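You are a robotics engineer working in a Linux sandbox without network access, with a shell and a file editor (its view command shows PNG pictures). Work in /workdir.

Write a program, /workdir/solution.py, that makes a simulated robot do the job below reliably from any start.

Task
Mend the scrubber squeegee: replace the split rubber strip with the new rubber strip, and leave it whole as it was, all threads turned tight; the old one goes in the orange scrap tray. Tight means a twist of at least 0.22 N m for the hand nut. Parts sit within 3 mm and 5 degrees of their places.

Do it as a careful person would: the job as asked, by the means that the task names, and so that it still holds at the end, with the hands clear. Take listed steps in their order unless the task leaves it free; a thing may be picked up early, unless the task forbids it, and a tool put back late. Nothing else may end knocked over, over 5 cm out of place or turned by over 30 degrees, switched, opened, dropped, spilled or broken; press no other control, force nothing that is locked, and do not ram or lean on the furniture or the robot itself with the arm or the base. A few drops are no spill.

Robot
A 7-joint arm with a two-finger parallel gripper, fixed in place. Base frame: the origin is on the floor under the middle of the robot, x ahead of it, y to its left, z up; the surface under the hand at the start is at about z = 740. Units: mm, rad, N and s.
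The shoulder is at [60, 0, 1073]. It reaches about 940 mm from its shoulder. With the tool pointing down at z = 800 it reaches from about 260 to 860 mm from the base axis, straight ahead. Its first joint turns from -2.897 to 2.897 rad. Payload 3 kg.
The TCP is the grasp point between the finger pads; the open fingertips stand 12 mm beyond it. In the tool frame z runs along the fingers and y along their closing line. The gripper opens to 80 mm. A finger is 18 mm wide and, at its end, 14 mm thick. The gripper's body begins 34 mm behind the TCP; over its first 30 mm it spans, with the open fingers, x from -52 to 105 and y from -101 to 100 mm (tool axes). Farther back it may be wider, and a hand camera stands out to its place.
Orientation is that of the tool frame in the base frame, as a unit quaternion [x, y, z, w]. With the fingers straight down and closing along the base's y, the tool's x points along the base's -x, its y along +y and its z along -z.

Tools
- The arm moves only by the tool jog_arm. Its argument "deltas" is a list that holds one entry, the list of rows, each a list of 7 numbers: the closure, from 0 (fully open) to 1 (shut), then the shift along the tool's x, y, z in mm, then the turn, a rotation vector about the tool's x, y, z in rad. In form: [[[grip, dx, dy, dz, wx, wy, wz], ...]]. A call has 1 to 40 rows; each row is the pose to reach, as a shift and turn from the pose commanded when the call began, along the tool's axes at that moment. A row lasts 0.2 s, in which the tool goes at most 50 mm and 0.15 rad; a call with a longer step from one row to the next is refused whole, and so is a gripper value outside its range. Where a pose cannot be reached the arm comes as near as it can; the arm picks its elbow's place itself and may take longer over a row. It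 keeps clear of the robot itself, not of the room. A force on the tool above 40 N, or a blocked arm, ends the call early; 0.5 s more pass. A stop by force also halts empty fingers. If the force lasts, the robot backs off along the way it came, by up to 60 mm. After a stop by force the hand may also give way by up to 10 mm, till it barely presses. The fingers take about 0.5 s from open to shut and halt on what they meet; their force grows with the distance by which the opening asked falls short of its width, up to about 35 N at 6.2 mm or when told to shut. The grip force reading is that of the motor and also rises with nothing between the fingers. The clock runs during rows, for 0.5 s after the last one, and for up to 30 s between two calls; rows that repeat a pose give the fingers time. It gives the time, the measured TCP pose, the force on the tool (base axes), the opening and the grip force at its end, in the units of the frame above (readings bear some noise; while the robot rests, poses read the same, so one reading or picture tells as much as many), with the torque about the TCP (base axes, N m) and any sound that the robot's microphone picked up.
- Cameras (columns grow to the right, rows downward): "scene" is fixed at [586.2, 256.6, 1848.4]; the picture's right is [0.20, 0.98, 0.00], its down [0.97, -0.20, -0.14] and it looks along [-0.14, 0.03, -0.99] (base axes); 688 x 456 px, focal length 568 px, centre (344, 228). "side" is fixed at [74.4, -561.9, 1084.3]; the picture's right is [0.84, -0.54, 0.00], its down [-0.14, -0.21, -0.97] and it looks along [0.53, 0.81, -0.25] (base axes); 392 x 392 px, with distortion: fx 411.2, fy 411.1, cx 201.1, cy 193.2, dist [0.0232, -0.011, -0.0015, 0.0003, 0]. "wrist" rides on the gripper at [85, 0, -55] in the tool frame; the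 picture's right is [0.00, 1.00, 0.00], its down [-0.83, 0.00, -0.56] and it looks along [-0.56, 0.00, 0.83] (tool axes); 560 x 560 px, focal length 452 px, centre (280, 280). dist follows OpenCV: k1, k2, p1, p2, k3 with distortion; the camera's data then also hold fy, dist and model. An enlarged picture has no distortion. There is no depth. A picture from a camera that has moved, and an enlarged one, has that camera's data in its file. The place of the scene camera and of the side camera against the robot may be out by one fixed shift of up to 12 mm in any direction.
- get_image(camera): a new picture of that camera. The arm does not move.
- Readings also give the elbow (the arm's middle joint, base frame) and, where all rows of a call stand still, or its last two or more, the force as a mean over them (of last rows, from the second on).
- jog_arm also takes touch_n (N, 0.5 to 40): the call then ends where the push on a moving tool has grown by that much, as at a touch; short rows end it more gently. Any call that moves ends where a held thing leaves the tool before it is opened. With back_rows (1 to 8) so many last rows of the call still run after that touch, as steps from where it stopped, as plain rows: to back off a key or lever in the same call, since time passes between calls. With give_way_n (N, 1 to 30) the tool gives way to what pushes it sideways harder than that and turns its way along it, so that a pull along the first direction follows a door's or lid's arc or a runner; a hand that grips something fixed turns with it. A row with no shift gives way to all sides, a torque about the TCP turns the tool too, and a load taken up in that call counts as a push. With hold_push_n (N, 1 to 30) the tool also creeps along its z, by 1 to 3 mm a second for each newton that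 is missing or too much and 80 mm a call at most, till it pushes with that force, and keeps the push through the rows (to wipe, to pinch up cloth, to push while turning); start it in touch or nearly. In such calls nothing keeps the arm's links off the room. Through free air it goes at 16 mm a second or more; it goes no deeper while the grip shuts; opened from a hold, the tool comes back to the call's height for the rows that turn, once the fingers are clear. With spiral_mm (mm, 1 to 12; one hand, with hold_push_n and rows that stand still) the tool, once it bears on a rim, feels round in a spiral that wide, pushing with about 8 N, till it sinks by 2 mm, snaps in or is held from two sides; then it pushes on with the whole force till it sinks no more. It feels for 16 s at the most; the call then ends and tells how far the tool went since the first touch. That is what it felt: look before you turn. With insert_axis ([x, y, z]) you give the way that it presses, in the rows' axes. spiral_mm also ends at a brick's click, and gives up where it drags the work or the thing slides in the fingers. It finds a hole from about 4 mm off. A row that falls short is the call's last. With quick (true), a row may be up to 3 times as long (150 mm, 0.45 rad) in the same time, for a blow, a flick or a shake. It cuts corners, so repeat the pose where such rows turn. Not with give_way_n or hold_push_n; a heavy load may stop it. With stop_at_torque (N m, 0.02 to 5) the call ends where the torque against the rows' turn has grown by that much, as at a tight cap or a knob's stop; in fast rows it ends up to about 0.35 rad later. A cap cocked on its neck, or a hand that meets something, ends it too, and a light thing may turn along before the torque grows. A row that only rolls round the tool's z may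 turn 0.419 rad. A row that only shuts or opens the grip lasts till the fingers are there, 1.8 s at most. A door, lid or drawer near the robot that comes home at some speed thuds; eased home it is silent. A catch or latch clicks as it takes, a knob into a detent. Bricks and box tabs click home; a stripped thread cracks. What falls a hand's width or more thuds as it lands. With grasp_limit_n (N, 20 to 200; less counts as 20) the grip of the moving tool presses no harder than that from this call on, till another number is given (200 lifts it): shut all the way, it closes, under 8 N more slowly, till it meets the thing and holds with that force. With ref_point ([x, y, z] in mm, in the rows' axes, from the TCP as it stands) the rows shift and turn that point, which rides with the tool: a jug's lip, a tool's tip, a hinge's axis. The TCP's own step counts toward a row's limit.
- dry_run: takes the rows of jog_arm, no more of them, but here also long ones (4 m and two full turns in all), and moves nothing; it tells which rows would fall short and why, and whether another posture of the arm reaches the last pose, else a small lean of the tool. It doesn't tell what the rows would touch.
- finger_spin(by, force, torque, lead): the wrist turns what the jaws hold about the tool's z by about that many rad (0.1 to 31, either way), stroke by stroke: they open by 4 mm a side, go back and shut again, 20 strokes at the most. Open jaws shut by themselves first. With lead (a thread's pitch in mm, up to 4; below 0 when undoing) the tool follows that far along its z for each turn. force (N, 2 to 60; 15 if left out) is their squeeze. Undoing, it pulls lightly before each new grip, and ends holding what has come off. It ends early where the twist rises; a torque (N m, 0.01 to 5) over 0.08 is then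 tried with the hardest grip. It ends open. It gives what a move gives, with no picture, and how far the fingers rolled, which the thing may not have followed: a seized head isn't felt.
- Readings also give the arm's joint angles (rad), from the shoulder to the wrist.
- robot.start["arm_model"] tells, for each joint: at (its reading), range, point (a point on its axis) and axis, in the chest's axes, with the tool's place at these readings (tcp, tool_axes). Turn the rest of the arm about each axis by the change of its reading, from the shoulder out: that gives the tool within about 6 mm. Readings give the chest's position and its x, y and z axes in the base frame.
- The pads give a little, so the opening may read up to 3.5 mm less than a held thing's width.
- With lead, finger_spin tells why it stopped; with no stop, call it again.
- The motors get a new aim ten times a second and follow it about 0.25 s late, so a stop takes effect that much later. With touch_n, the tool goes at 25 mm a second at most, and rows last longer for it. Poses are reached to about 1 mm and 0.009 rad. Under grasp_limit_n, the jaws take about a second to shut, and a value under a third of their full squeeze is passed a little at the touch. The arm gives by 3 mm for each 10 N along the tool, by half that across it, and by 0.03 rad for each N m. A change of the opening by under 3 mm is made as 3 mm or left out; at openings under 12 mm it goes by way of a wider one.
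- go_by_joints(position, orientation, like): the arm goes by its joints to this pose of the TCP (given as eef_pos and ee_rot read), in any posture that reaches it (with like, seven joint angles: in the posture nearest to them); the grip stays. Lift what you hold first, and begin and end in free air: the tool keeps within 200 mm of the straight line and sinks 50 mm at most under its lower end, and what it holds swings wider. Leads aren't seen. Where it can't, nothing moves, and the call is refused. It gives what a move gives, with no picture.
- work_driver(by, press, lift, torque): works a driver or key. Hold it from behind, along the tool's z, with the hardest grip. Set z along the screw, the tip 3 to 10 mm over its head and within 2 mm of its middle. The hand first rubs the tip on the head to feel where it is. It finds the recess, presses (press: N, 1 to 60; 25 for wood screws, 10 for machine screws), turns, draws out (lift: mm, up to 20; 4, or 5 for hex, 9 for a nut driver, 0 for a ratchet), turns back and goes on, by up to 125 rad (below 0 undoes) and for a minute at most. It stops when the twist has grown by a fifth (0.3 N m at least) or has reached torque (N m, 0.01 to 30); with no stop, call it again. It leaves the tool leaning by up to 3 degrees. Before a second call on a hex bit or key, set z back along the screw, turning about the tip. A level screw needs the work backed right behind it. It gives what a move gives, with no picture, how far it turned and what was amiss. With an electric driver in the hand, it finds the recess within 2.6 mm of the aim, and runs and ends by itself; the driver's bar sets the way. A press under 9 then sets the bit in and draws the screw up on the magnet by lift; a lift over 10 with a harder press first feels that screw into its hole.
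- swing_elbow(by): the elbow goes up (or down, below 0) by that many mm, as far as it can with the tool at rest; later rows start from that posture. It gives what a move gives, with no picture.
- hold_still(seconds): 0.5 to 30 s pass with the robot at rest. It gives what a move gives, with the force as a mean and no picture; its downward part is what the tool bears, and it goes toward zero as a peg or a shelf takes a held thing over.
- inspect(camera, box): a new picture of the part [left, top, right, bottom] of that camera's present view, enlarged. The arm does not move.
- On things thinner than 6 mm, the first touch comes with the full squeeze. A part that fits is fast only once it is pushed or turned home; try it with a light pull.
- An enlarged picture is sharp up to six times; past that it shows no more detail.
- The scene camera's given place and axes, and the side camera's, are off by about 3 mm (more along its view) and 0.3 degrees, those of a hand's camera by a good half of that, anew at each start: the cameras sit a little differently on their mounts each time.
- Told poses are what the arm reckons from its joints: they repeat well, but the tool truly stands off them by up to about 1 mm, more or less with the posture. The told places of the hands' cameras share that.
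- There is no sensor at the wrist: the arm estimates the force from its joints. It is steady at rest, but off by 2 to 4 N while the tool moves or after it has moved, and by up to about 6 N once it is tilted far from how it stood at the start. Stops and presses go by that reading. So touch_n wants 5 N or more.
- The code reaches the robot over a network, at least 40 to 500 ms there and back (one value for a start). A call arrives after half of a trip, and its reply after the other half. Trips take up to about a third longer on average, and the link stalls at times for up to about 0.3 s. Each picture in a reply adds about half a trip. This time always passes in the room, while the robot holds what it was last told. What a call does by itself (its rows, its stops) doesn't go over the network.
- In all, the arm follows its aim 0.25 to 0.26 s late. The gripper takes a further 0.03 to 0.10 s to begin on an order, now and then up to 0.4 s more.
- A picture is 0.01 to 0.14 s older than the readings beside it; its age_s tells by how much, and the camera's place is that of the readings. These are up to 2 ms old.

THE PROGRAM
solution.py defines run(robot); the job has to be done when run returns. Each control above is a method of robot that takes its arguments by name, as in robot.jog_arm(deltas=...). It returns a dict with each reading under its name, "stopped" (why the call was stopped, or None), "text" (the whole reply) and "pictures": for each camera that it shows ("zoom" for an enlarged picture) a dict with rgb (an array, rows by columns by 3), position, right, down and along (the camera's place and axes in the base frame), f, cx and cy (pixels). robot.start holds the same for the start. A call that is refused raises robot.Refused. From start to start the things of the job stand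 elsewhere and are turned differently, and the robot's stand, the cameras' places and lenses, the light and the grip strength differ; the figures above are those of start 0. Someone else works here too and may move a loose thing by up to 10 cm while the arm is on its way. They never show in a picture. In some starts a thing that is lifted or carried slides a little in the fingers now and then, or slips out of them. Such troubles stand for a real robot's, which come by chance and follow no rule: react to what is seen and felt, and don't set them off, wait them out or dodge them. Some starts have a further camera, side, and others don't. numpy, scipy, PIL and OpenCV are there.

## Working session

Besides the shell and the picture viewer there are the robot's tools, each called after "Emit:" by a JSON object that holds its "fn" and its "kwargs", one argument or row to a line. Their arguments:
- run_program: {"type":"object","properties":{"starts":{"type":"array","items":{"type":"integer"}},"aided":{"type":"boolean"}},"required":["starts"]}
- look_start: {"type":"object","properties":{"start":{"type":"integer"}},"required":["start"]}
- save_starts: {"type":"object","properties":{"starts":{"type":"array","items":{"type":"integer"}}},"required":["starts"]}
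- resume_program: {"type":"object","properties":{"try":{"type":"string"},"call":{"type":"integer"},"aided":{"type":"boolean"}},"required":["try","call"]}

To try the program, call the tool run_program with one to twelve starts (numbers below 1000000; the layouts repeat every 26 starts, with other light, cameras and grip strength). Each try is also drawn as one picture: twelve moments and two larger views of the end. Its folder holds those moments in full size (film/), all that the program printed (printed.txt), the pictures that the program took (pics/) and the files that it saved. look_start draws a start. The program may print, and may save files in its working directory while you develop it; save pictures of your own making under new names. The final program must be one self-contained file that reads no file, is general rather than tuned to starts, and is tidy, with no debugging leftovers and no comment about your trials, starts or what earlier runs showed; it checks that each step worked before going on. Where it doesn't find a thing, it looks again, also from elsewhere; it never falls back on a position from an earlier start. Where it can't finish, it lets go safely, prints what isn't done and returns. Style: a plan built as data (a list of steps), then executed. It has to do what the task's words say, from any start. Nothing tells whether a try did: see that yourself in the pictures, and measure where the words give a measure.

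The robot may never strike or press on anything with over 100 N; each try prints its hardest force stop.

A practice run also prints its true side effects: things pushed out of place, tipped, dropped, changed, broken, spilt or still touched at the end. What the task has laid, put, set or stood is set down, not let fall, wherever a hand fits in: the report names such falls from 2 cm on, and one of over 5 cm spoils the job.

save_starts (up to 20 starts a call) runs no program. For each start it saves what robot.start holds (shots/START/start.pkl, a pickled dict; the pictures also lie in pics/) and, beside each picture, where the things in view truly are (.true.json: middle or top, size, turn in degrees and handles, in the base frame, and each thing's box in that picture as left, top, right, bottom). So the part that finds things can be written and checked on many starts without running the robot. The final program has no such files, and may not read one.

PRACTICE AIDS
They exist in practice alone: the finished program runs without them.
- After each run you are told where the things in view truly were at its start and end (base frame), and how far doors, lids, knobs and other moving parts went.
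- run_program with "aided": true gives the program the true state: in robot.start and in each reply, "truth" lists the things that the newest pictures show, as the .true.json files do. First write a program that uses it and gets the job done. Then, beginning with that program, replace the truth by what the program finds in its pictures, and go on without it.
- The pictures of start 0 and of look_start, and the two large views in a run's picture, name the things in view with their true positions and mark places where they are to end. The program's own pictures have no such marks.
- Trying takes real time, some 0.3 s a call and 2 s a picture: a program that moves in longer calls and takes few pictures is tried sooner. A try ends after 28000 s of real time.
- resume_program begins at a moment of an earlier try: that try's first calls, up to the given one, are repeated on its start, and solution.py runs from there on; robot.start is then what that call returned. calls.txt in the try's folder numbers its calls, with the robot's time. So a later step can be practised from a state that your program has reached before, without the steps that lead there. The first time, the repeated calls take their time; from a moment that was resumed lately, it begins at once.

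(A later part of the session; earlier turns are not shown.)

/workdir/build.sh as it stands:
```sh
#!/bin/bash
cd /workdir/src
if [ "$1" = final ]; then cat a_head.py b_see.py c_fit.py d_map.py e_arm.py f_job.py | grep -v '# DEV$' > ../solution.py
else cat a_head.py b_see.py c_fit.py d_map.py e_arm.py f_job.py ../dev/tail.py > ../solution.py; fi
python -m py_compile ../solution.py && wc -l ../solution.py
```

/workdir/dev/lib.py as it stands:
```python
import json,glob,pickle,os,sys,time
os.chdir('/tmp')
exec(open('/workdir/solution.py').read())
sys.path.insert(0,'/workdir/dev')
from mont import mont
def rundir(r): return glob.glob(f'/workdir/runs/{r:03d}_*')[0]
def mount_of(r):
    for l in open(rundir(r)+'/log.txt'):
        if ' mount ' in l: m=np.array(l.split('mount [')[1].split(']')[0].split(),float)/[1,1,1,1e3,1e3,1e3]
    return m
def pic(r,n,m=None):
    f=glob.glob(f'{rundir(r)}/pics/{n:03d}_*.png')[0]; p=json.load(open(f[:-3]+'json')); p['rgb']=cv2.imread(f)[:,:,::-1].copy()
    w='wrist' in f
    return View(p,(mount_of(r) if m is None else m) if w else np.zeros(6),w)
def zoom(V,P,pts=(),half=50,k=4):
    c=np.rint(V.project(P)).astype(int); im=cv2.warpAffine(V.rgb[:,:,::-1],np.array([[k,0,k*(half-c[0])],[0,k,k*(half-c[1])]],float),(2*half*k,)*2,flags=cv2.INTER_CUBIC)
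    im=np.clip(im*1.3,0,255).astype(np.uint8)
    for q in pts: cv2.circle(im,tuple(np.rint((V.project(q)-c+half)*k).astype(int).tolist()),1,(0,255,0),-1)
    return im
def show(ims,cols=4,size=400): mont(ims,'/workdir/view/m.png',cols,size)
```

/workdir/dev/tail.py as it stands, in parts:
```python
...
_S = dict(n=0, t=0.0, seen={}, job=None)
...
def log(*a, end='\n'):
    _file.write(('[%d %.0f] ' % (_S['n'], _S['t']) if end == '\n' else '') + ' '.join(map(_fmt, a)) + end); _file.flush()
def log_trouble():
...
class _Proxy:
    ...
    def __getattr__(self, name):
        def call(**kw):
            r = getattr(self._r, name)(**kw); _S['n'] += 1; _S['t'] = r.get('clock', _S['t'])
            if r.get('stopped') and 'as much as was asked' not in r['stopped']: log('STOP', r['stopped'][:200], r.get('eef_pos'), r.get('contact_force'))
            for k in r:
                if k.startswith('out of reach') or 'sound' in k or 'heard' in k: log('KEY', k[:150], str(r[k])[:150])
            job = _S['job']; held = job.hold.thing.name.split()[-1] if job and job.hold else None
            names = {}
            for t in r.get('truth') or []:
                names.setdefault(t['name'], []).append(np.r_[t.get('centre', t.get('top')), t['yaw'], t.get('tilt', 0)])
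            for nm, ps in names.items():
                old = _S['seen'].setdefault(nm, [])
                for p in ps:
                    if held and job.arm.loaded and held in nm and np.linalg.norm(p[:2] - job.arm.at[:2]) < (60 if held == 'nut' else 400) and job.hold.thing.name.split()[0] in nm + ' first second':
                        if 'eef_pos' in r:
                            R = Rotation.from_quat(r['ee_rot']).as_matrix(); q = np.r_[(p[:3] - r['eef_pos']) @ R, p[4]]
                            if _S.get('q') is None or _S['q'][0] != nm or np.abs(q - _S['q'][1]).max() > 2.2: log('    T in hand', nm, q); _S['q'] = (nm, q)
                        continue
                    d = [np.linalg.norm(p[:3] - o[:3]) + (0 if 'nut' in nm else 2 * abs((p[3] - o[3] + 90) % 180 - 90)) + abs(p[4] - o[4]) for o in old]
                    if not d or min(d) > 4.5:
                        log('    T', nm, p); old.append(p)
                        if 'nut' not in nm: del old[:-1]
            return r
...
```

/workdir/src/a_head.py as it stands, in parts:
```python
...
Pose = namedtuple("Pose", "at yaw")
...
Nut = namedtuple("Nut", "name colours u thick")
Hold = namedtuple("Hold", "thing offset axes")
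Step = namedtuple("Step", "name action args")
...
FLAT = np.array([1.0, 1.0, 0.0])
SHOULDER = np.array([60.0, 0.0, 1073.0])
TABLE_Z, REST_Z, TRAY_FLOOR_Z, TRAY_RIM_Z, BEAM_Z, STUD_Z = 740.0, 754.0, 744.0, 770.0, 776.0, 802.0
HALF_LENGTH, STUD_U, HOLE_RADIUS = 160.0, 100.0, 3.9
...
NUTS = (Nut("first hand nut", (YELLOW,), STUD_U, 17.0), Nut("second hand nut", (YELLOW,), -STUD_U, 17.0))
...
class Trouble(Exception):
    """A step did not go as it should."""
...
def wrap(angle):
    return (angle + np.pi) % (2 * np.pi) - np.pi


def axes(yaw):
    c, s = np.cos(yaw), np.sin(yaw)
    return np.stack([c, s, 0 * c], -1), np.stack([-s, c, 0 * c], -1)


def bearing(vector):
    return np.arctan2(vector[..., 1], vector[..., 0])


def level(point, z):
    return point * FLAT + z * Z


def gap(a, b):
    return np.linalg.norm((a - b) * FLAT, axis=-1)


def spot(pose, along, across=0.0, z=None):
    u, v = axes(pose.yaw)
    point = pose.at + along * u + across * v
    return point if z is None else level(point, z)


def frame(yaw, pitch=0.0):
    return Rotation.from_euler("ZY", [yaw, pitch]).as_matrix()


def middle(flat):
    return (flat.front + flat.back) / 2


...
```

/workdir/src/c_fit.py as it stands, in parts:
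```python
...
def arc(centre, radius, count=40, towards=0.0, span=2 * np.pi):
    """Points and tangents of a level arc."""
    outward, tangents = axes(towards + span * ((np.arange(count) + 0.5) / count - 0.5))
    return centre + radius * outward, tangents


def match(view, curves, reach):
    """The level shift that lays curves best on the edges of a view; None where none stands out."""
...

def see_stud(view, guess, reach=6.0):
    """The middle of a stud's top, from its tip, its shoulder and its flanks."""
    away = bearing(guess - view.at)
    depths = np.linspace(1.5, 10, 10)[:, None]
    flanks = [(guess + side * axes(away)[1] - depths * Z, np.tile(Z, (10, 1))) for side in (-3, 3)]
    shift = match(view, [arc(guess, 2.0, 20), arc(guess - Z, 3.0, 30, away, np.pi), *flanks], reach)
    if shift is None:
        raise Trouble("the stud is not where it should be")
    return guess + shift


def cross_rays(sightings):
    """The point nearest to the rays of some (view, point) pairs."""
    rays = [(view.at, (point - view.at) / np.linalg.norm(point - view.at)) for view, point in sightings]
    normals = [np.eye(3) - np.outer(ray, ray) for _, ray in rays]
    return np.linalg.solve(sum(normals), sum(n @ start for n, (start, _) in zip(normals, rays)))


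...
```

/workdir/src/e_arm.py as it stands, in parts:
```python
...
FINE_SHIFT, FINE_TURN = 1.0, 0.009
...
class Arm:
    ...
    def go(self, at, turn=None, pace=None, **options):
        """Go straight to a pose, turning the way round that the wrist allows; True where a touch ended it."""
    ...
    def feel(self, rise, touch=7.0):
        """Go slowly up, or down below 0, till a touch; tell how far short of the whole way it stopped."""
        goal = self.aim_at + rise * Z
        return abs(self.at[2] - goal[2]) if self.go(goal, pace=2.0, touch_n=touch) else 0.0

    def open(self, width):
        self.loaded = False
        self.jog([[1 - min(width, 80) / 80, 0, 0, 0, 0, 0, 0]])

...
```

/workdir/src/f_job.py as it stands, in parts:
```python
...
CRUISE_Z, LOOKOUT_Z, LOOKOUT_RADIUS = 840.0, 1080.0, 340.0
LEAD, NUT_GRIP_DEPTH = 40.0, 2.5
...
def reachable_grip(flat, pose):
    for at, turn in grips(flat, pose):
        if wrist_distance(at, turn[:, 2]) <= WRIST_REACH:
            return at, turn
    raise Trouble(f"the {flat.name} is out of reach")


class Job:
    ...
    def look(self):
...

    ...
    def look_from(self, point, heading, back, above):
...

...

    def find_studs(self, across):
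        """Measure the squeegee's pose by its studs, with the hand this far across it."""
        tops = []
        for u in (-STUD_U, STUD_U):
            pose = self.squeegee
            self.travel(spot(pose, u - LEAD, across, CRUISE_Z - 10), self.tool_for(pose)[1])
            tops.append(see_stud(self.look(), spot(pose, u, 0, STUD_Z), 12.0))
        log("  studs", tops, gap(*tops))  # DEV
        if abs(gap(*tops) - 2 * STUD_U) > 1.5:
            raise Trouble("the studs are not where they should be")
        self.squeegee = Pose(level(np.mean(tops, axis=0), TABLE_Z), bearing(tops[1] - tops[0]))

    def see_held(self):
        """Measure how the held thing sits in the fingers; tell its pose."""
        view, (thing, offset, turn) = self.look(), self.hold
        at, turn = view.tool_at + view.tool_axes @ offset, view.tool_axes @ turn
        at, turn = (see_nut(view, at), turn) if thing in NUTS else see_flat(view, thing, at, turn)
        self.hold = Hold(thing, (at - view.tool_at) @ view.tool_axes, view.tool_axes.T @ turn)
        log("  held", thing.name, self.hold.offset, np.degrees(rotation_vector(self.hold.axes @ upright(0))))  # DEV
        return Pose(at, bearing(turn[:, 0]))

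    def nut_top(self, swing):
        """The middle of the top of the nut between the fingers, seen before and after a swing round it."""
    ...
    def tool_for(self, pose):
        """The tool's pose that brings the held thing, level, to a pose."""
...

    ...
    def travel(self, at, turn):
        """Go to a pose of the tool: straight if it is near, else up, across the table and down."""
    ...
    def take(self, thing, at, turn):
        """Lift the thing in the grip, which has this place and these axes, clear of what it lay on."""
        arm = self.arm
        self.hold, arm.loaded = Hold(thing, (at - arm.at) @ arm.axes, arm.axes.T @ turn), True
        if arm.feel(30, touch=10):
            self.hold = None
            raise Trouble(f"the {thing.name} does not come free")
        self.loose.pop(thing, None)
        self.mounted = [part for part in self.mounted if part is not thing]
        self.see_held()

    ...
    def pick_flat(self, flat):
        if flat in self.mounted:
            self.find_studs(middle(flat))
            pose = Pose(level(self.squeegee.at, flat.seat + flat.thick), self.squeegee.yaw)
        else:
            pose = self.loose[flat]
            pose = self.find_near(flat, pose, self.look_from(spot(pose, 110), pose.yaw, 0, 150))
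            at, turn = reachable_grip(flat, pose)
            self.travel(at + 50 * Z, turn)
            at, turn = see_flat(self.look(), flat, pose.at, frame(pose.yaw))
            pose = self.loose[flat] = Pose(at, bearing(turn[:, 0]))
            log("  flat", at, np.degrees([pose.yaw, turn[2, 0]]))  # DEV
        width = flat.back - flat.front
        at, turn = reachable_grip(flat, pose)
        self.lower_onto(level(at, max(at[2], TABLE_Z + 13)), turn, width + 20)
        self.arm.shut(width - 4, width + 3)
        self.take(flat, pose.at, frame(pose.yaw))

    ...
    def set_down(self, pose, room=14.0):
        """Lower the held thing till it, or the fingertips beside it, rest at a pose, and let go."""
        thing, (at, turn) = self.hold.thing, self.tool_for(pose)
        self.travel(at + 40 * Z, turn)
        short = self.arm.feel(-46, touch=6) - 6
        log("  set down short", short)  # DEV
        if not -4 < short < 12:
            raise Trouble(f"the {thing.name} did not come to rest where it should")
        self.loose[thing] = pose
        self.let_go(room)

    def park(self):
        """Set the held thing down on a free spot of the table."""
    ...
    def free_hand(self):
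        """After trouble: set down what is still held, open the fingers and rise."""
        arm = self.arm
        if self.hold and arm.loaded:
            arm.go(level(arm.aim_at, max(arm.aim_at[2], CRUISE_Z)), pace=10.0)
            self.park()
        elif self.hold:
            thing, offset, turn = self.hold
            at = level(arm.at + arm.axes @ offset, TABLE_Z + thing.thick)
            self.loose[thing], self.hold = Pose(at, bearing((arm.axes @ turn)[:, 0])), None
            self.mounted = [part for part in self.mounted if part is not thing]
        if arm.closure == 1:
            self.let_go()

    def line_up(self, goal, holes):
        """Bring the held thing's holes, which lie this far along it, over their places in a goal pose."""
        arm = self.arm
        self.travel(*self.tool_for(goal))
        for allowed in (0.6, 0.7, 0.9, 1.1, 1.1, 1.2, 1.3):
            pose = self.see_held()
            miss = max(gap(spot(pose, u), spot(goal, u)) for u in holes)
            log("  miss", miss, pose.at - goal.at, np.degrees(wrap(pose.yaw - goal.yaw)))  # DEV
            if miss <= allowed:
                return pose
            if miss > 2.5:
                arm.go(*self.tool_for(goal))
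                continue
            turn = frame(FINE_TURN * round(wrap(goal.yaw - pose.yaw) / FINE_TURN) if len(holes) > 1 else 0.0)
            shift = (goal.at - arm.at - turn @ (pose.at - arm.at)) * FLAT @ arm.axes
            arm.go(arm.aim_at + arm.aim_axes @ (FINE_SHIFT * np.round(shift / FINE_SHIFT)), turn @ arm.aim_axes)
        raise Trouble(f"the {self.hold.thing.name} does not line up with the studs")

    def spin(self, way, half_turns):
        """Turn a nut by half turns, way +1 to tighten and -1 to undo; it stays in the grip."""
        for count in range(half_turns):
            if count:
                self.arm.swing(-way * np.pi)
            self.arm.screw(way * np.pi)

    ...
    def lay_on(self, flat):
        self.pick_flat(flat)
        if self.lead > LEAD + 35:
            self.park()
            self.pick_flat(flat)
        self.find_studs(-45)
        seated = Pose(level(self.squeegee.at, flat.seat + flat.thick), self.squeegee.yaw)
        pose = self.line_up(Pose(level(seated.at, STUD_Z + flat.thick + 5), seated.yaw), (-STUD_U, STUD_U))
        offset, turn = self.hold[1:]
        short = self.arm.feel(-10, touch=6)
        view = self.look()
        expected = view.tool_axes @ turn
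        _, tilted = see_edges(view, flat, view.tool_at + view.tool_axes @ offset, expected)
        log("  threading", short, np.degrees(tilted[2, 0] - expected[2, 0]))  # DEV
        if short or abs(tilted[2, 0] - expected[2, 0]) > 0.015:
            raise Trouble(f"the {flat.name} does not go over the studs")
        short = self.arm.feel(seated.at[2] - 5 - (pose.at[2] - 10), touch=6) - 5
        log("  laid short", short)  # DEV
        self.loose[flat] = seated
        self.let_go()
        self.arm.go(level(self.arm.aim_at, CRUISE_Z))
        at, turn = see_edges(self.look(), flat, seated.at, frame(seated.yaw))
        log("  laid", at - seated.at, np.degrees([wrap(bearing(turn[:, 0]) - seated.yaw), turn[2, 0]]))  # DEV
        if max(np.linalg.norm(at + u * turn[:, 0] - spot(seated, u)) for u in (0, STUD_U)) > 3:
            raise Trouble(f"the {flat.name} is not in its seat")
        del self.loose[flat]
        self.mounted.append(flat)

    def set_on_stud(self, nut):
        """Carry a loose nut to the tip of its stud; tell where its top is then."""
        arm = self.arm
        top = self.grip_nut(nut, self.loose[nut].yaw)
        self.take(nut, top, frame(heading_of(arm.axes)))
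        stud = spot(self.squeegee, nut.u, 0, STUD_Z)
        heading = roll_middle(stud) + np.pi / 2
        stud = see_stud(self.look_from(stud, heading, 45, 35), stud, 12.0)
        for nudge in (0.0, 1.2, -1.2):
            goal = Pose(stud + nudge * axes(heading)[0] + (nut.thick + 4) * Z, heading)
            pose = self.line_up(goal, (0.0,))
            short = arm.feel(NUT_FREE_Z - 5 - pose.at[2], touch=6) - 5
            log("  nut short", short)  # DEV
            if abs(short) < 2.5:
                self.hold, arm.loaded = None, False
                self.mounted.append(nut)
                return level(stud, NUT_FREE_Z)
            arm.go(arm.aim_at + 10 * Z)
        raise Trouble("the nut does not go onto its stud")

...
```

View /workdir/view/m.png

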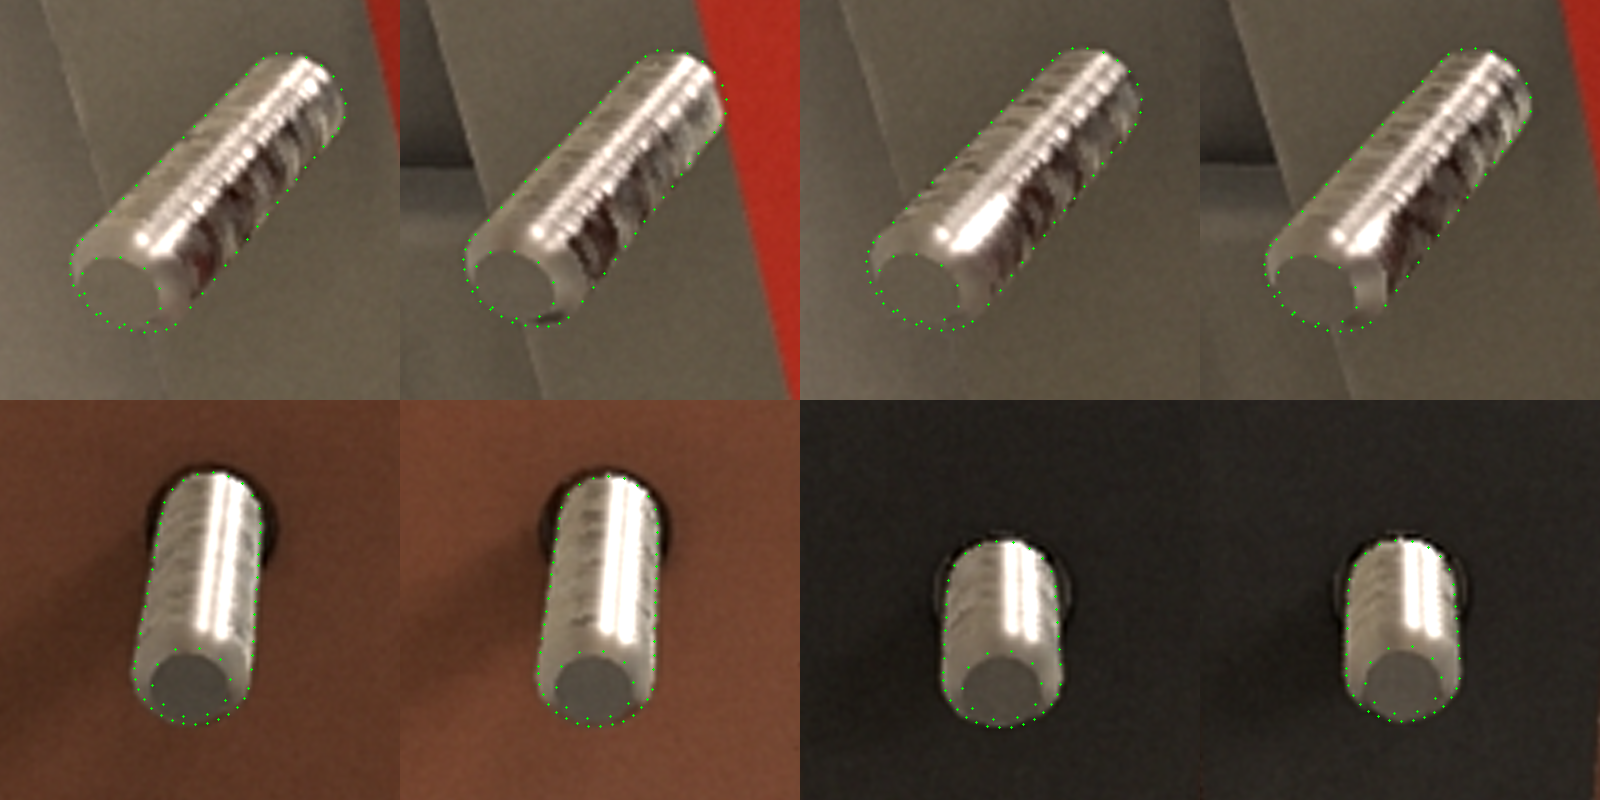

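```bash
cd /workdir/src; python - <<'E'
c=open('c_fit.py').read()
i=c.index('def see_stud'); j=c.index('def cross_rays')
c=c[:i]+'''def see_stud(view, guess, foot_z, reach=12.0):
    """The middle of a stud's top, from its outline between its tip and its foot."""
    away, length = bearing(guess - view.at), guess[2] - foot_z
    depths = np.arange(1.5, length, 0.8)[:, None]
    flanks = [(guess + side * axes(away)[1] - depths * Z, np.tile(Z, (len(depths), 1))) for side in (-3, 3)]
    ends = [arc(guess, 2.0, 20), arc(guess - Z, 3.0, 30, away, np.pi), arc(guess - length * Z, 3.0, 20, away + np.pi, np.pi)]
    shift = match(view, ends + flanks, reach)
    if shift is None:
        raise Trouble("the stud is not where it should be")
    return guess + shift


'''+c[j:]
open('c_fit.py','w').write(c)
a=open('a_head.py').read()
a=a.replace('"thing offset axes"','"thing offset axes source"')
open('a_head.py','w').write(a)
f=open('f_job.py').read()
def rep(a,b,n=1):
    global f
    assert f.count(a)>=1,a
    f=f.replace(a,b)
rep('''    def find_studs(self, across):
        """Measure the squeegee's pose by its studs, with the hand this far across it."""
        tops = []
        for u in (-STUD_U, STUD_U):
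            pose = self.squeegee
            self.travel(spot(pose, u - LEAD, across, CRUISE_Z - 10), self.tool_for(pose)[1])
            tops.append(see_stud(self.look(), spot(pose, u, 0, STUD_Z), 12.0))
''','''    def find_stud(self, u, view):
        foot_z = BEAM_Z + sum(part.thick for part in self.mounted if part not in NUTS)
        return see_stud(view, spot(self.squeegee, u, 0, STUD_Z), foot_z)

    def find_studs(self, back, across):
        """Measure the squeegee's pose by its studs, with the hand this far behind and beside each."""
        tops = []
        for u in (-STUD_U, STUD_U):
            self.travel(spot(self.squeegee, u - back, across, CRUISE_Z - 10), self.tool_for(self.squeegee)[1])
            tops.append(self.find_stud(u, self.look()))
''')
rep("self.find_studs(middle(flat))","self.find_studs(45, middle(flat))")
rep("self.find_studs(-45)","self.find_studs(30, -flat.back + flat.front - 5)")
rep("see_stud(self.look_from(stud, heading, 45, 35), stud, 12.0)","self.find_stud(nut.u, self.look_from(stud, heading, 45, 35))")
rep('''        view, (thing, offset, turn) = self.look(), self.hold
''','''        view, (thing, offset, turn, _) = self.look(), self.hold
''')
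rep("self.hold = Hold(thing, (at - view.tool_at) @ view.tool_axes, view.tool_axes.T @ turn)","self.hold = self.hold._replace(offset=(at - view.tool_at) @ view.tool_axes, axes=view.tool_axes.T @ turn)")
rep('''        """Measure how the held thing sits in the fingers; tell its pose."""''','''        """Measure how the held thing sits in the fingers; tell its place and axes."""''')
rep("        return Pose(at, bearing(turn[:, 0]))\n\n    def nut_top","        return at, turn\n\n    def nut_top")
rep("Hold(thing, (at - arm.at) @ arm.axes, arm.axes.T @ turn), True","Hold(thing, (at - arm.at) @ arm.axes, arm.axes.T @ turn, self.loose.get(thing)), True")
rep('''        self.travel(at + 40 * Z, turn)
        short = self.arm.feel(-46, touch=6) - 6''','''        self.travel(at + 40 * Z, turn)
        self.see_held()
        at, turn = self.tool_for(pose)
        self.arm.go(at + 35 * Z, turn)
        short = self.arm.feel(-41, touch=6) - 6''')
rep('''            self.park()
        elif self.hold:
            thing, offset, turn = self.hold''','''            self.set_down(self.hold.source) if self.hold.source else self.park()
        elif self.hold:
            thing, offset, turn, _ = self.hold''')
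i=f.index('    def line_up'); j=f.index('    def spin(self')
f=f[:i]+'''    def line_up(self, goal, holes):
        """Bring the held thing's holes, which lie this far along it, to their places in a goal pose."""
        arm = self.arm
        at, turn = self.tool_for(goal)
        self.travel(at + 20 * Z, turn)
        for allowed in (0.0, 0.6, 0.7, 0.9, 1.1, 1.1, 1.2, 1.3):
            at, turn = self.see_held()
            misses = np.array([at + u * turn[:, 0] - spot(goal, u) for u in holes])
            miss, off_level = gap(misses, 0).max(), np.abs(misses[:, 2]).max()
            log("  miss", miss, misses, np.degrees(wrap(bearing(turn[:, 0]) - goal.yaw)))  # DEV
            if miss > 2.5 or off_level > 2:
                arm.go(*self.tool_for(goal))
            elif miss > allowed:
                yaw = wrap(goal.yaw - bearing(turn[:, 0])) if len(holes) > 1 else 0.0
                swivel = frame(FINE_TURN * round(yaw / FINE_TURN))
                shift = (goal.at - arm.at - swivel @ (at - arm.at)) * FLAT @ arm.axes
                arm.go(arm.aim_at + arm.aim_axes @ (FINE_SHIFT * np.round(shift / FINE_SHIFT)), swivel @ arm.aim_axes)
            else:
                return at
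        raise Trouble(f"the {self.hold.thing.name} does not line up with the studs")

'''+f[j:]
rep("pose = self.line_up(Pose(level(seated","hovering = self.line_up(Pose(level(seated")
rep("offset, turn = self.hold[1:]","offset, turn = self.hold.offset, self.hold.axes")
rep("(pose.at[2] - 10)","(hovering[2] - 10)")
rep("pose = self.line_up(goal, (0.0,))","hovering = self.line_up(goal, (0.0,))")
rep("NUT_FREE_Z - 5 - pose.at[2]","NUT_FREE_Z - 5 - hovering[2]")
open('f_job.py','w').write(f)
t=open('../dev/tail.py').read()
t=t.replace("            job = _S['job'];","""            if 'pictures' in r and r['pictures']: _S['p'] = _S.get('p', 0) + 1
            if 'elbow' in r:
                e = (np.array(r['elbow']) - SHOULDER) @ frame(bearing(np.array(r['eef_pos']) - SHOULDER))
                if abs(e[1] - _S.get('e', 0)) > 70: _S['e'] = e[1]; log('    elbow', e, np.array(r['joint angles']))
            job = _S['job'];""").replace("'[%d %.0f] ' % (_S['n'], _S['t'])","'[%d p%d] ' % (_S['n'], _S.get('p', 0))")
open('../dev/tail.py','w').write(t)
l=open('../dev/lib.py').read()
l=l.replace("""f=glob.glob(f'{rundir(r)}/pics/{n:03d}_*.png')[0];""","""f=sorted((g for g in glob.glob(f'{rundir(r)}/pics/*.png') if not os.path.basename(g).startswith('000')),key=lambda g:int(os.path.basename(g).split('_')[0]))[n-1];""")
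open('../dev/lib.py','w').write(l)
E
../build.sh
```

```text
1143 ../solution.py
```

Emit:
{"fn": "run_program", "kwargs": {
  "starts": [0,1,2,3],
  "aided": true
}}

```text
start 0: the program ran to its end; ended at 500 s after 233 calls; force stops 1, the hardest at 40 N; side effects: scrap tray is still touched; picture: runs/016_start0/film.png
truly, at the start (base frame, mm): scrubber squeegee middle [533.0, 234.0, 771.0], turned -86.0 degrees; new rubber strip middle [486.0, 626.0, 756.0], turned -177.0 degrees; clamp bar middle [519.0, 233.0, 786.0], turned -86.0 degrees; hand nut middle [512.0, 332.0, 799.0], turned -86.0 degrees; hand nut middle [526.0, 133.0, 799.0], turned -86.0 degrees; split rubber strip middle [511.0, 232.0, 778.0], turned -86.0 degrees; orange scrap tray top [524.0, -58.0, 744.0], turned -96.0 degrees
truly, at the end (base frame, mm): scrubber squeegee middle [534.0, 234.0, 771.0], turned -86.0 degrees; new rubber strip middle [486.0, 626.0, 756.0], turned -177.0 degrees; clamp bar middle [411.0, 241.0, 745.0], turned -86.0 degrees; hand nut middle [442.0, 444.0, 748.0], turned -77.0 degrees; hand nut middle [359.0, 113.0, 748.0], turned -19.0 degrees; split rubber strip middle [526.0, -49.0, 746.0], turned 172.0 degrees; orange scrap tray top [524.0, -51.0, 744.0], turned -98.0 degrees; scrap tray middle [524.0, -51.0, 755.0], turned -98.0 degrees
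take off the first hand nut: the nut is not where it should be
take off the first hand nut: the part slipped out of the fingers
put the split strip in the scrap tray: stopped in row 1: the force on the tool passed its limit at 40 N (the readings are from after the stop); the commanded pose is now the measured one
put the split strip in the scrap tray: the fingers came down on something
put the split strip in the scrap tray: the fingers came down on something
put the split strip in the scrap tray: the fingers came down on something
put the split strip in the scrap tray: the fingers came down on something
Not done: put the split strip in the scrap tray; lay the new strip on the studs; lay the clamp bar on the studs; screw the first hand nut on tight; screw the second hand nut on tight; stand clear

start 1: the program ran to its end; ended at 377 s after 184 calls; force stops 0; side effects: split strip is still touched; picture: runs/016_start1/film.png
truly, at the start (base frame, mm): scrubber squeegee middle [461.0, -295.0, 771.0], turned -132.0 degrees; new rubber strip middle [658.0, -55.0, 756.0], turned 138.0 degrees; clamp bar middle [451.0, -286.0, 786.0], turned -132.0 degrees; hand nut middle [518.0, -211.0, 799.0], turned -132.0 degrees; hand nut middle [384.0, -360.0, 799.0], turned -132.0 degrees; split rubber strip middle [445.0, -281.0, 778.0], turned -132.0 degrees; orange scrap tray top [237.0, -491.0, 744.0], turned -136.0 degrees; scrap tray middle [237.0, -491.0, 755.0], turned -136.0 degrees
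truly, at the end (base frame, mm): scrubber squeegee middle [460.0, -294.0, 771.0], turned -133.0 degrees; new rubber strip middle [658.0, -55.0, 756.0], turned 138.0 degrees; clamp bar middle [374.0, -208.0, 745.0], turned -132.0 degrees; hand nut middle [559.0, -92.0, 748.0], turned 30.0 degrees; hand nut middle [437.0, -481.0, 748.0], turned -34.0 degrees; split rubber strip middle [208.0, -454.0, 833.0], turned 135.0 degrees; orange scrap tray top [237.0, -491.0, 744.0], turned -136.0 degrees; scrap tray middle [237.0, -491.0, 755.0], turned -136.0 degrees
put the split strip in the scrap tray: a pose is out of reach
put the split strip in the scrap tray: there is no free spot on the table
put the split strip in the scrap tray: there is no free spot on the table
put the split strip in the scrap tray: there is no free spot on the table
put the split strip in the scrap tray: there is no free spot on the table
letting go: there is no free spot on the table
Not done: put the split strip in the scrap tray; lay the new strip on the studs; lay the clamp bar on the studs; screw the first hand nut on tight; screw the second hand nut on tight; stand clear

start 2: the program ran to its end; ended at 925 s after 506 calls; force stops 0; side effects: none; picture: runs/016_start2/film.png
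truly, at the start (base frame, mm): scrubber squeegee middle [568.0, 281.0, 771.0], turned -105.0 degrees; new rubber strip middle [588.0, 509.0, 756.0], turned 164.0 degrees; clamp bar middle [555.0, 285.0, 786.0], turned -105.0 degrees; hand nut middle [580.0, 381.0, 799.0], turned -105.0 degrees; hand nut middle [529.0, 188.0, 799.0], turned -105.0 degrees; split rubber strip middle [547.0, 286.0, 778.0], turned -105.0 degrees; orange scrap tray top [470.0, -54.0, 744.0], turned -106.0 degrees
truly, at the end (base frame, mm): scrubber squeegee middle [564.0, 279.0, 771.0], turned -106.0 degrees; new rubber strip middle [544.0, 285.0, 778.0], turned -106.0 degrees; clamp bar middle [551.0, 282.0, 786.0], turned -106.0 degrees; hand nut middle [578.0, 379.0, 799.0], turned -116.0 degrees; hand nut middle [523.0, 186.0, 799.0], turned 60.0 degrees; split rubber strip middle [472.0, -50.0, 746.0], turned 166.0 degrees; orange scrap tray top [470.0, -55.0, 744.0], turned -106.0 degrees; strip rest middle [588.0, 508.0, 747.0], turned 164.0 degrees; squeegee leaflet middle [779.0, 195.0, 873.0], turned -90.0 degrees
gauge the cameras: a pose is out of reach
gauge the cameras: a pose is out of reach
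gauge the cameras: a pose is out of reach
screw the second hand nut on tight: a pose is out of reach
screw the second hand nut on tight: a pose is out of reach
screw the second hand nut on tight: a pose is out of reach
screw the second hand nut on tight: a pose is out of reach
screw the second hand nut on tight: a pose is out of reach
Not done: screw the second hand nut on tight; stand clear

start 3: the program ran to its end; ended at 399 s after 205 calls; force stops 1, the hardest at 40 N; side effects: none; picture: runs/016_start3/film.png
truly, at the start (base frame, mm): scrubber squeegee middle [219.0, 702.0, 771.0], turned -34.0 degrees; new rubber strip middle [3.0, 806.0, 756.0], turned -123.0 degrees; clamp bar middle [212.0, 690.0, 786.0], turned -34.0 degrees; hand nut middle [128.0, 746.0, 799.0], turned -34.0 degrees; hand nut middle [295.0, 635.0, 799.0], turned -34.0 degrees; split rubber strip middle [207.0, 684.0, 778.0], turned -34.0 degrees; orange scrap tray top [456.0, 509.0, 744.0], turned -38.0 degrees; scrap tray middle [456.0, 509.0, 755.0], turned -38.0 degrees
truly, at the end (base frame, mm): 
take off the clamp bar: the part slipped out of the fingers
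put the split strip in the scrap tray: the part slipped out of the fingers
put the split strip in the scrap tray: stopped in row 1: the force on the tool passed its limit at 40 N (the readings are from after the stop); the commanded pose is now the measured one
put the split strip in the scrap tray: the hole of the split strip is not where it should be
put the split strip in the scrap tray: a pose is out of reach
put the split strip in the scrap tray: the hole of the split strip is not where it should be
Not done: put the split strip in the scrap tray; lay the new strip on the studs; lay the clamp bar on the studs; screw the first hand nut on tight; screw the second hand nut on tight; stand clear
```

```bash
cd /workdir; cat > dev/lg.sh <<'E'
#!/bin/bash
grep -v ' survey ' /workdir/runs/$1/log.txt | sed 's/<run_path>.Trouble: //; s/  */ /g' | cut -c1-${2:-190}
E
chmod +x dev/lg.sh; dev/lg.sh 016_start0 | tail -n +10 | head -70
```

```text
[1 p0] T scrap tray [524. -58. 755. -96. 0.]
[3 p1] elbow [ -1.81 -138.45 296.1 ] [ 1.35 -0.52 -1.02 2.58 -0.56 0.94 -1.23]
[3 p1] T squeegee leaflet [763. 353. 873. -94. 0.]
[5 p2] near first hand nut [522.95 134.12 808. ] 0.00 0.78
[14 p6] T strip rest [ 486. 626. 747. -177. 0.]
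[15 p7] near second hand nut [512.61 332.53 808. ] 0.00 0.84
[18 p8] elbow [ 202.57 -216.9 137.9 ] [ 2.75 -1.03 -1.93 1.96 -1.15 1.07 -0.06]
[23 p11] mount [-0.26 -0.6 0.93 -3.12 -0.49 2.11] [[525.76 133.26 807.99] [512.13 332.64 808.28]] 199.85 [[ 3.8 -2.86 -0.01] [ 5.53 -2.88 0.28]]
[23 p11] STEP take off the first hand nut
[25 p11] elbow [ -29.88 -293.59 141.1 ] [ 0.6 -1.27 -0.93 2.58 -0.87 1.63 0.02]
[27 p12] elbow [ -9.11 -160.05 285. ] [ 1.31 -0.59 -1.05 2.6 -0.64 0.97 0.92]
[29 p13] near first hand nut [527.17 131.43 808. ] 0.00 0.87
[31 p14] nut [525.97 133.01 808. ] [526.05 133.12 807.94]
[46 p14] elbow [ 152.55 -231.34 172. ] [ 2.15 -0.9 -1.97 2.33 -1.25 0.86 -1.16]
[47 p14] elbow [ 172.94 -134.56 242.1 ] [ 2.47 -0.55 -2.29 2.38 -0.85 0.55 1.77]
[48 p14] elbow [ 152.21 -232.41 172. ] [ 2.15 -0.9 -1.97 2.33 -1.25 0.86 -1.16]
[49 p14] elbow [ 172.25 -136.52 240.8 ] [ 2.46 -0.55 -2.29 2.38 -0.86 0.55 1.78]
[50 p14] elbow [ 152.47 -233.21 170.9 ] [ 2.15 -0.9 -1.97 2.33 -1.25 0.87 -1.16]
[51 p14] elbow [ 171.74 -137.27 241. ] [ 2.46 -0.55 -2.28 2.38 -0.86 0.56 1.78]
[52 p14] elbow [ 151.74 -235.25 168.1 ] [ 2.14 -0.92 -1.96 2.33 -1.26 0.88 -1.16]
[53 p14] elbow [ 171.65 -138.41 240.8 ] [ 2.45 -0.55 -2.27 2.38 -0.86 0.56 1.78]
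[54 p14] elbow [ 151.12 -236.17 168. ] [ 2.14 -0.92 -1.95 2.33 -1.26 0.89 -1.16]
[54 p14] T hand nut [527. 132. 804. 106. 0.]
[55 p14] elbow [ 170.16 -140.62 239.9 ] [ 2.44 -0.56 -2.26 2.38 -0.87 0.56 1.79]
[56 p14] elbow [ 150.36 -236.03 168. ] [ 2.14 -0.92 -1.95 2.33 -1.26 0.89 -1.16]
[57 p14] elbow [ 170.28 -143.1 238.9 ] [ 2.43 -0.56 -2.25 2.37 -0.88 0.57 1.79]
[58 p14] elbow [ 150.1 -236.98 166.9 ] [ 2.14 -0.92 -1.95 2.33 -1.26 0.89 -1.16]
[60 p15] elbow [ 169.23 -146.17 238.1 ] [ 2.42 -0.57 -2.24 2.37 -0.89 0.58 1.8 ]
[61 p16] nut top [526.62 133.3 813.56] [526.1 133.3 811. ]
[63 p16] elbow [ 150.68 -238.46 165. ] [ 2.13 -0.93 -1.94 2.33 -1.26 0.9 -1.15]
[64 p16] elbow [ 169.12 -143.77 239. ] [ 2.42 -0.56 -2.24 2.38 -0.88 0.57 1.79]
[65 p16] elbow [ 148.88 -240.76 163.8 ] [ 2.13 -0.94 -1.94 2.33 -1.28 0.9 -1.15]
[66 p16] elbow [ 168.56 -145.12 239.1 ] [ 2.42 -0.57 -2.23 2.37 -0.89 0.58 1.8 ]
[67 p16] elbow [ 149.47 -238.87 165. ] [ 2.13 -0.93 -1.94 2.33 -1.27 0.91 -1.16]
[68 p16] elbow [ 168.34 -145.89 237.8 ] [ 2.41 -0.57 -2.23 2.37 -0.9 0.58 1.8 ]
[69 p16] elbow [ 148.66 -241.93 162.1 ] [ 2.12 -0.94 -1.93 2.33 -1.28 0.92 -1.15]
[70 p16] T in hand hand nut [-0.33 -0.88 7.3 0. ]
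[71 p17] held first hand nut [-1.45 -0.06 -0.9 ] [-0.1 -0.21 -0. ]
[71 p17] park [359.28 112.57 755. ] -175.60 168.49
[72 p17] elbow [ 38.8 -132.31 296.1 ] [ 1.58 -0.38 -1.48 2.9 -0.96 0.47 0.93]
[72 p17] T hand nut [360. 113. 827. -18. 1.]
[73 p17] T in hand hand nut [-0.92 0.31 12.9 1. ]
[74 p18] TROUBLE the nut is not where it should be < carry_out take_off_nut park set_down see_held see_nut match [0.29 1.95]
[75 p18] STOP stopped in row 5: the held thing left the tool; the commanded pose is now the measured one [358.9 112.8 834.1] [ 0.2 -0.1 1.3]
[75 p18] T in hand hand nut [-0.8 0.17 86.1 0. ]
[75 p18] TROUBLE the part slipped out of the fingers < carry_out free_hand go jog match [0.29 1.95]
[76 p18] T hand nut [359. 113. 748. -19. 0.]
[78 p18] elbow [ -21.48 -232.02 228. ] [ 1.8 -0.87 -1.16 2.68 -0.9 1.12 -1.03]
[79 p18] elbow [-115.61 -134.34 274.1 ] [ 2.19 -0.78 -0.54 2.65 -0.4 1.23 -0.42]
[80 p19] STEP take off the second hand nut
[81 p19] elbow [ -44.33 -256.84 197. ] [ 1.8 -1.06 -0.92 2.56 -0.77 1.46 -1.02]
[84 p20] elbow [ 82.39 -93.86 302.1 ] [ 2. -0.31 -1.54 2.3 -0.4 0.9 0.72]
[86 p21] near second hand nut [513.22 331.88 808. ] 0.00 0.85
[87 p21] elbow [ 193.12 -188.07 184.1 ] [ 2.73 -0.83 -2.08 2.1 -1. 0.86 1.42]
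[88 p22] nut [512.2 332.36 808. ] [512.3 332.47 807.68]
[111 p22] T hand nut [512. 332. 804. 91. 0.]
[118 p24] nut top [512.34 332.99 813.7 ] [513.3 332.4 810.1]
[127 p24] T in hand hand nut [ 0.18 -0.33 6.8 0. ]
[128 p25] held second hand nut [-0.48 -0.07 -1.1 ] [0.03 0.11 0. ]
[128 p25] park [441.84 443.52 755. ] -195.26 156.71
[129 p25] T hand nut [443. 444. 833. -77. 0.]
[131 p26] held second hand nut [-0.41 -0.09 -1.1 ] [0.03 0.11 0. ]
[133 p26] set down short -0.05
[134 p26] T hand nut [442. 444. 748. -77. 0.]
[135 p26] elbow [ 198.36 -258.21 25. ] [ 2.84 -1.43 -1.82 1.96 -1.53 1.28 1.9 ]
[135 p26] STEP take off the clamp bar
[144 p29] studs [[512.46 332.7 802. ] [526.95 133.51 802. ]] 199.72
[149 p29] T in hand clamp bar [-39.74 0.05 8.43 0. ]
[150 p30] held clamp bar [-40.21 -0.05 2.44] [-0.08 -0.55 -0.04]
[150 p30] park [413.65 201. 755. ] -85.87 109.58
```

```bash
cd /workdir; dev/lg.sh 016_start3 | tail -n +10 | head -80
```

```text
[3 p1] T scrap tray [456. 509. 755. -38. 0.]
[3 p1] T strip rest [ 3. 806. 747. -123. 0.]
[5 p2] near first hand nut [289.7 635.21 808. ] 0.00 0.83
[10 p4] elbow [276.99 96.99 144. ] [ 1.69 0.91 -0.66 1.48 0.62 0.97 0.35]
[15 p7] near second hand nut [128.96 746.14 808. ] 0.00 0.88
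[20 p9] elbow [282.76 14.09 162. ] [ 1.61 0.8 -0.1 1.46 0.1 0.89 -2.29]
[23 p11] mount [ 1.34 -0.48 -1.42 -0.56 -0.93 -1.89] [[293.83 635.44 808.02] [127.25 745.93 807.68]] 199.90 [[-2.87 7.23 0.02] [-3.71 5.79 -0.32]]
[23 p11] STEP take off the first hand nut
[29 p13] near first hand nut [295.41 636.05 808. ] 0.00 0.88
[31 p14] nut [293.87 635.49 808. ] [294. 635.48 807.53]
[37 p14] elbow [272.35 84.81 158. ] [ 1.66 0.84 -0.51 1.66 0.53 0.79 0.48]
[38 p14] elbow [275.36 -15.47 175. ] [ 1.13 0.75 0.1 1.68 -0.11 0.72 -2.29]
[39 p14] elbow [272.18 82.98 159.9 ] [ 1.65 0.83 -0.5 1.66 0.52 0.79 0.49]
[40 p14] elbow [275.39 -15.74 174.9 ] [ 1.13 0.75 0.1 1.68 -0.11 0.72 -2.29]
[41 p14] elbow [273.25 77.19 161.9 ] [ 1.62 0.82 -0.46 1.66 0.48 0.78 0.51]
[42 p14] elbow [274.4 -16.11 175.9 ] [ 1.13 0.75 0.1 1.68 -0.1 0.71 -2.3 ]
[43 p14] elbow [272.29 79.79 161. ] [ 1.64 0.82 -0.48 1.66 0.5 0.79 0.5 ]
[44 p14] elbow [274.56 -16.34 175.9 ] [ 1.13 0.75 0.1 1.68 -0.11 0.72 -2.3 ]
[45 p14] elbow [272.93 78.02 162. ] [ 1.63 0.82 -0.47 1.66 0.49 0.79 0.5 ]
[46 p14] elbow [274. -17.27 176. ] [ 1.12 0.74 0.11 1.68 -0.12 0.71 -2.29]
[47 p14] elbow [271.86 80.64 162. ] [ 1.64 0.82 -0.48 1.66 0.51 0.79 0.49]
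[48 p14] elbow [274.72 -17.21 176.1 ] [ 1.13 0.75 0.1 1.68 -0.12 0.72 -2.29]
[49 p14] elbow [271.95 77.52 162.9 ] [ 1.63 0.81 -0.47 1.66 0.48 0.78 0.51]
[50 p14] elbow [273.89 -17.43 177.1 ] [ 1.12 0.74 0.11 1.68 -0.11 0.72 -2.29]
[51 p14] elbow [271.96 80.7 162. ] [ 1.64 0.82 -0.49 1.66 0.51 0.79 0.49]
[52 p14] elbow [273.99 -15.3 177. ] [ 1.13 0.74 0.1 1.68 -0.1 0.72 -2.3 ]
[52 p14] T hand nut [295. 636. 804. 143. 0.]
[53 p14] elbow [271.75 80.65 162.2 ] [ 1.65 0.82 -0.49 1.66 0.5 0.79 0.5 ]
[54 p14] elbow [273.78 -14.66 177.7 ] [ 1.14 0.74 0.09 1.68 -0.1 0.72 -2.3 ]
[55 p14] elbow [271.57 81.45 162.1 ] [ 1.65 0.82 -0.49 1.66 0.51 0.79 0.49]
[56 p14] elbow [273.33 -19.02 176.9 ] [ 1.12 0.74 0.11 1.68 -0.11 0.73 -2.29]
[58 p15] elbow [270.46 81.3 162.9 ] [ 1.65 0.82 -0.49 1.66 0.51 0.79 0.49]
[59 p16] nut top [292.92 635.83 813.5 ] [293.8 635.4 810.6]
[61 p16] elbow [273.92 -17.61 177. ] [ 1.12 0.74 0.11 1.68 -0.11 0.73 -2.29]
[62 p16] elbow [271.57 78.17 163.8 ] [ 1.64 0.81 -0.48 1.66 0.49 0.8 0.5 ]
[63 p16] elbow [273.4 -16.8 178.1] [ 1.13 0.74 0.1 1.68 -0.1 0.73 -2.3 ]
[64 p16] elbow [271.62 78.06 164.1 ] [ 1.63 0.81 -0.48 1.66 0.49 0.8 0.51]
[65 p16] elbow [272.5 -13.9 179. ] [ 1.14 0.74 0.09 1.68 -0.09 0.72 -2.31]
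[66 p16] elbow [270.54 78.68 165. ] [ 1.64 0.81 -0.48 1.66 0.49 0.79 0.5 ]
[67 p16] elbow [273.13 -16.01 179.1 ] [ 1.13 0.74 0.1 1.68 -0.11 0.73 -2.29]
[68 p16] T in hand hand nut [0.4 0.05 7. 0. ]
[69 p17] held first hand nut [-0.44 -0.08 -1.2 ] [ 0.25 -0.06 -0. ]
[69 p17] park [206.01 490.35 755. ] -124.03 169.36
[70 p17] T hand nut [206. 491. 830. -12. 0.]
[71 p17] T in hand hand nut [-1.09 -0.63 9.3 0. ]
[72 p18] held first hand nut [ 3.08 -0.06 -1.21] [ 0.25 -0.06 0. ]
[74 p18] set down short 2.46
[75 p18] T hand nut [209. 495. 748. -11. 0.]
[76 p18] STEP take off the second hand nut
[83 p20] near second hand nut [127.51 747.06 808. ] 0.00 0.89
[85 p21] nut [126.23 746.46 808. ] [126.35 746.53 807.47]
[106 p21] T clamp bar [210. 692. 786. -33. 0.]
[106 p21] T hand nut [127. 747. 804. 153. 0.]
[115 p23] nut top [125.43 747.33 814.21] [126.3 746.7 810.2]
[124 p23] T in hand hand nut [1.19 0.09 7.8 1. ]
[125 p24] held second hand nut [-0.08 -0.08 -0.3 ] [ 0.08 -0.22 0. ]
[125 p24] park [ 53.29 693.92 755. ] -123.69 156.16
[126 p24] T hand nut [ 54. 694. 833. 169. 1.]
[128 p25] held second hand nut [ 0.01 -0.09 -0.3 ] [ 0.08 -0.22 0. ]
[130 p25] set down short 0.08
[131 p25] T hand nut [ 54. 695. 748. 169. 0.]
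[132 p25] STEP take off the clamp bar
[141 p28] studs [[125.55 748.03 802. ] [291.9 637.11 802. ]] 199.93
[146 p28] T in hand clamp bar [-38.99 -1.01 8.6 0. ]
[147 p29] held clamp bar [-39.67 -0.09 3.29] [ 0.19 -0.14 0.01]
[147 p29] park [161.33 579.65 755. ] -13.61 144.07
[149 p29] STOP stopped in row 5: the held thing left the tool; the commanded pose is now the measured one [172.3 591.3 839.6] [0.2 1.6 0.4]
[149 p29] TROUBLE the part slipped out of the fingers < carry_out take_off_bar park set_down travel go jog match [ 0.77 13.82]
[154 p30] STEP put the split strip in the scrap tray
[162 p33] studs [[125.68 747.92 802. ] [292.17 636.93 802. ]] 200.10
[168 p34] held split strip [-39.85 -7.77 4.05] [ 0.13 -0.33 -0.19]
[170 p34] STOP stopped in row 6: the held thing left the tool; the commanded pose is now the measured one [296.1 544.4 839.9] [-0.8 0.1 0. ]
[170 p34] TROUBLE the part slipped out of the fingers < carry_out scrap_old_strip travel go jog match [ 0.68 14.65]
[178 p36] near split strip [254.78 622.32 745. ] -35.08 0.93
[181 p37] flat [256.41 623.62 734.15] [-36.38 8.49]
[183 p37] STOP stopped in row 1: the force on the tool passed its limit at 40 N (the readings are from after the stop); the commanded pose is now the measured one [283.7 594.3 787.3] [-1.1 2
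[183 p37] TROUBLE stopped in row 1: the force on the tool passed its limit at 40 N (the readings are from after the stop); the commanded pose is now the measured one < carry_out scrap_old_st
[186 p37] elbow [-122.2 -104.75 283.8 ] [ 0.93 -0.74 -0.44 2.66 -0.31 1.19 -0.52]
[188 p38] elbow [156.86 20.97 285.9 ] [ 1.28 0.26 -0.3 1.98 0.09 0.92 -0.95]
[190 p39] near split strip [251.83 624.04 734.15] -34.32 0.95
```

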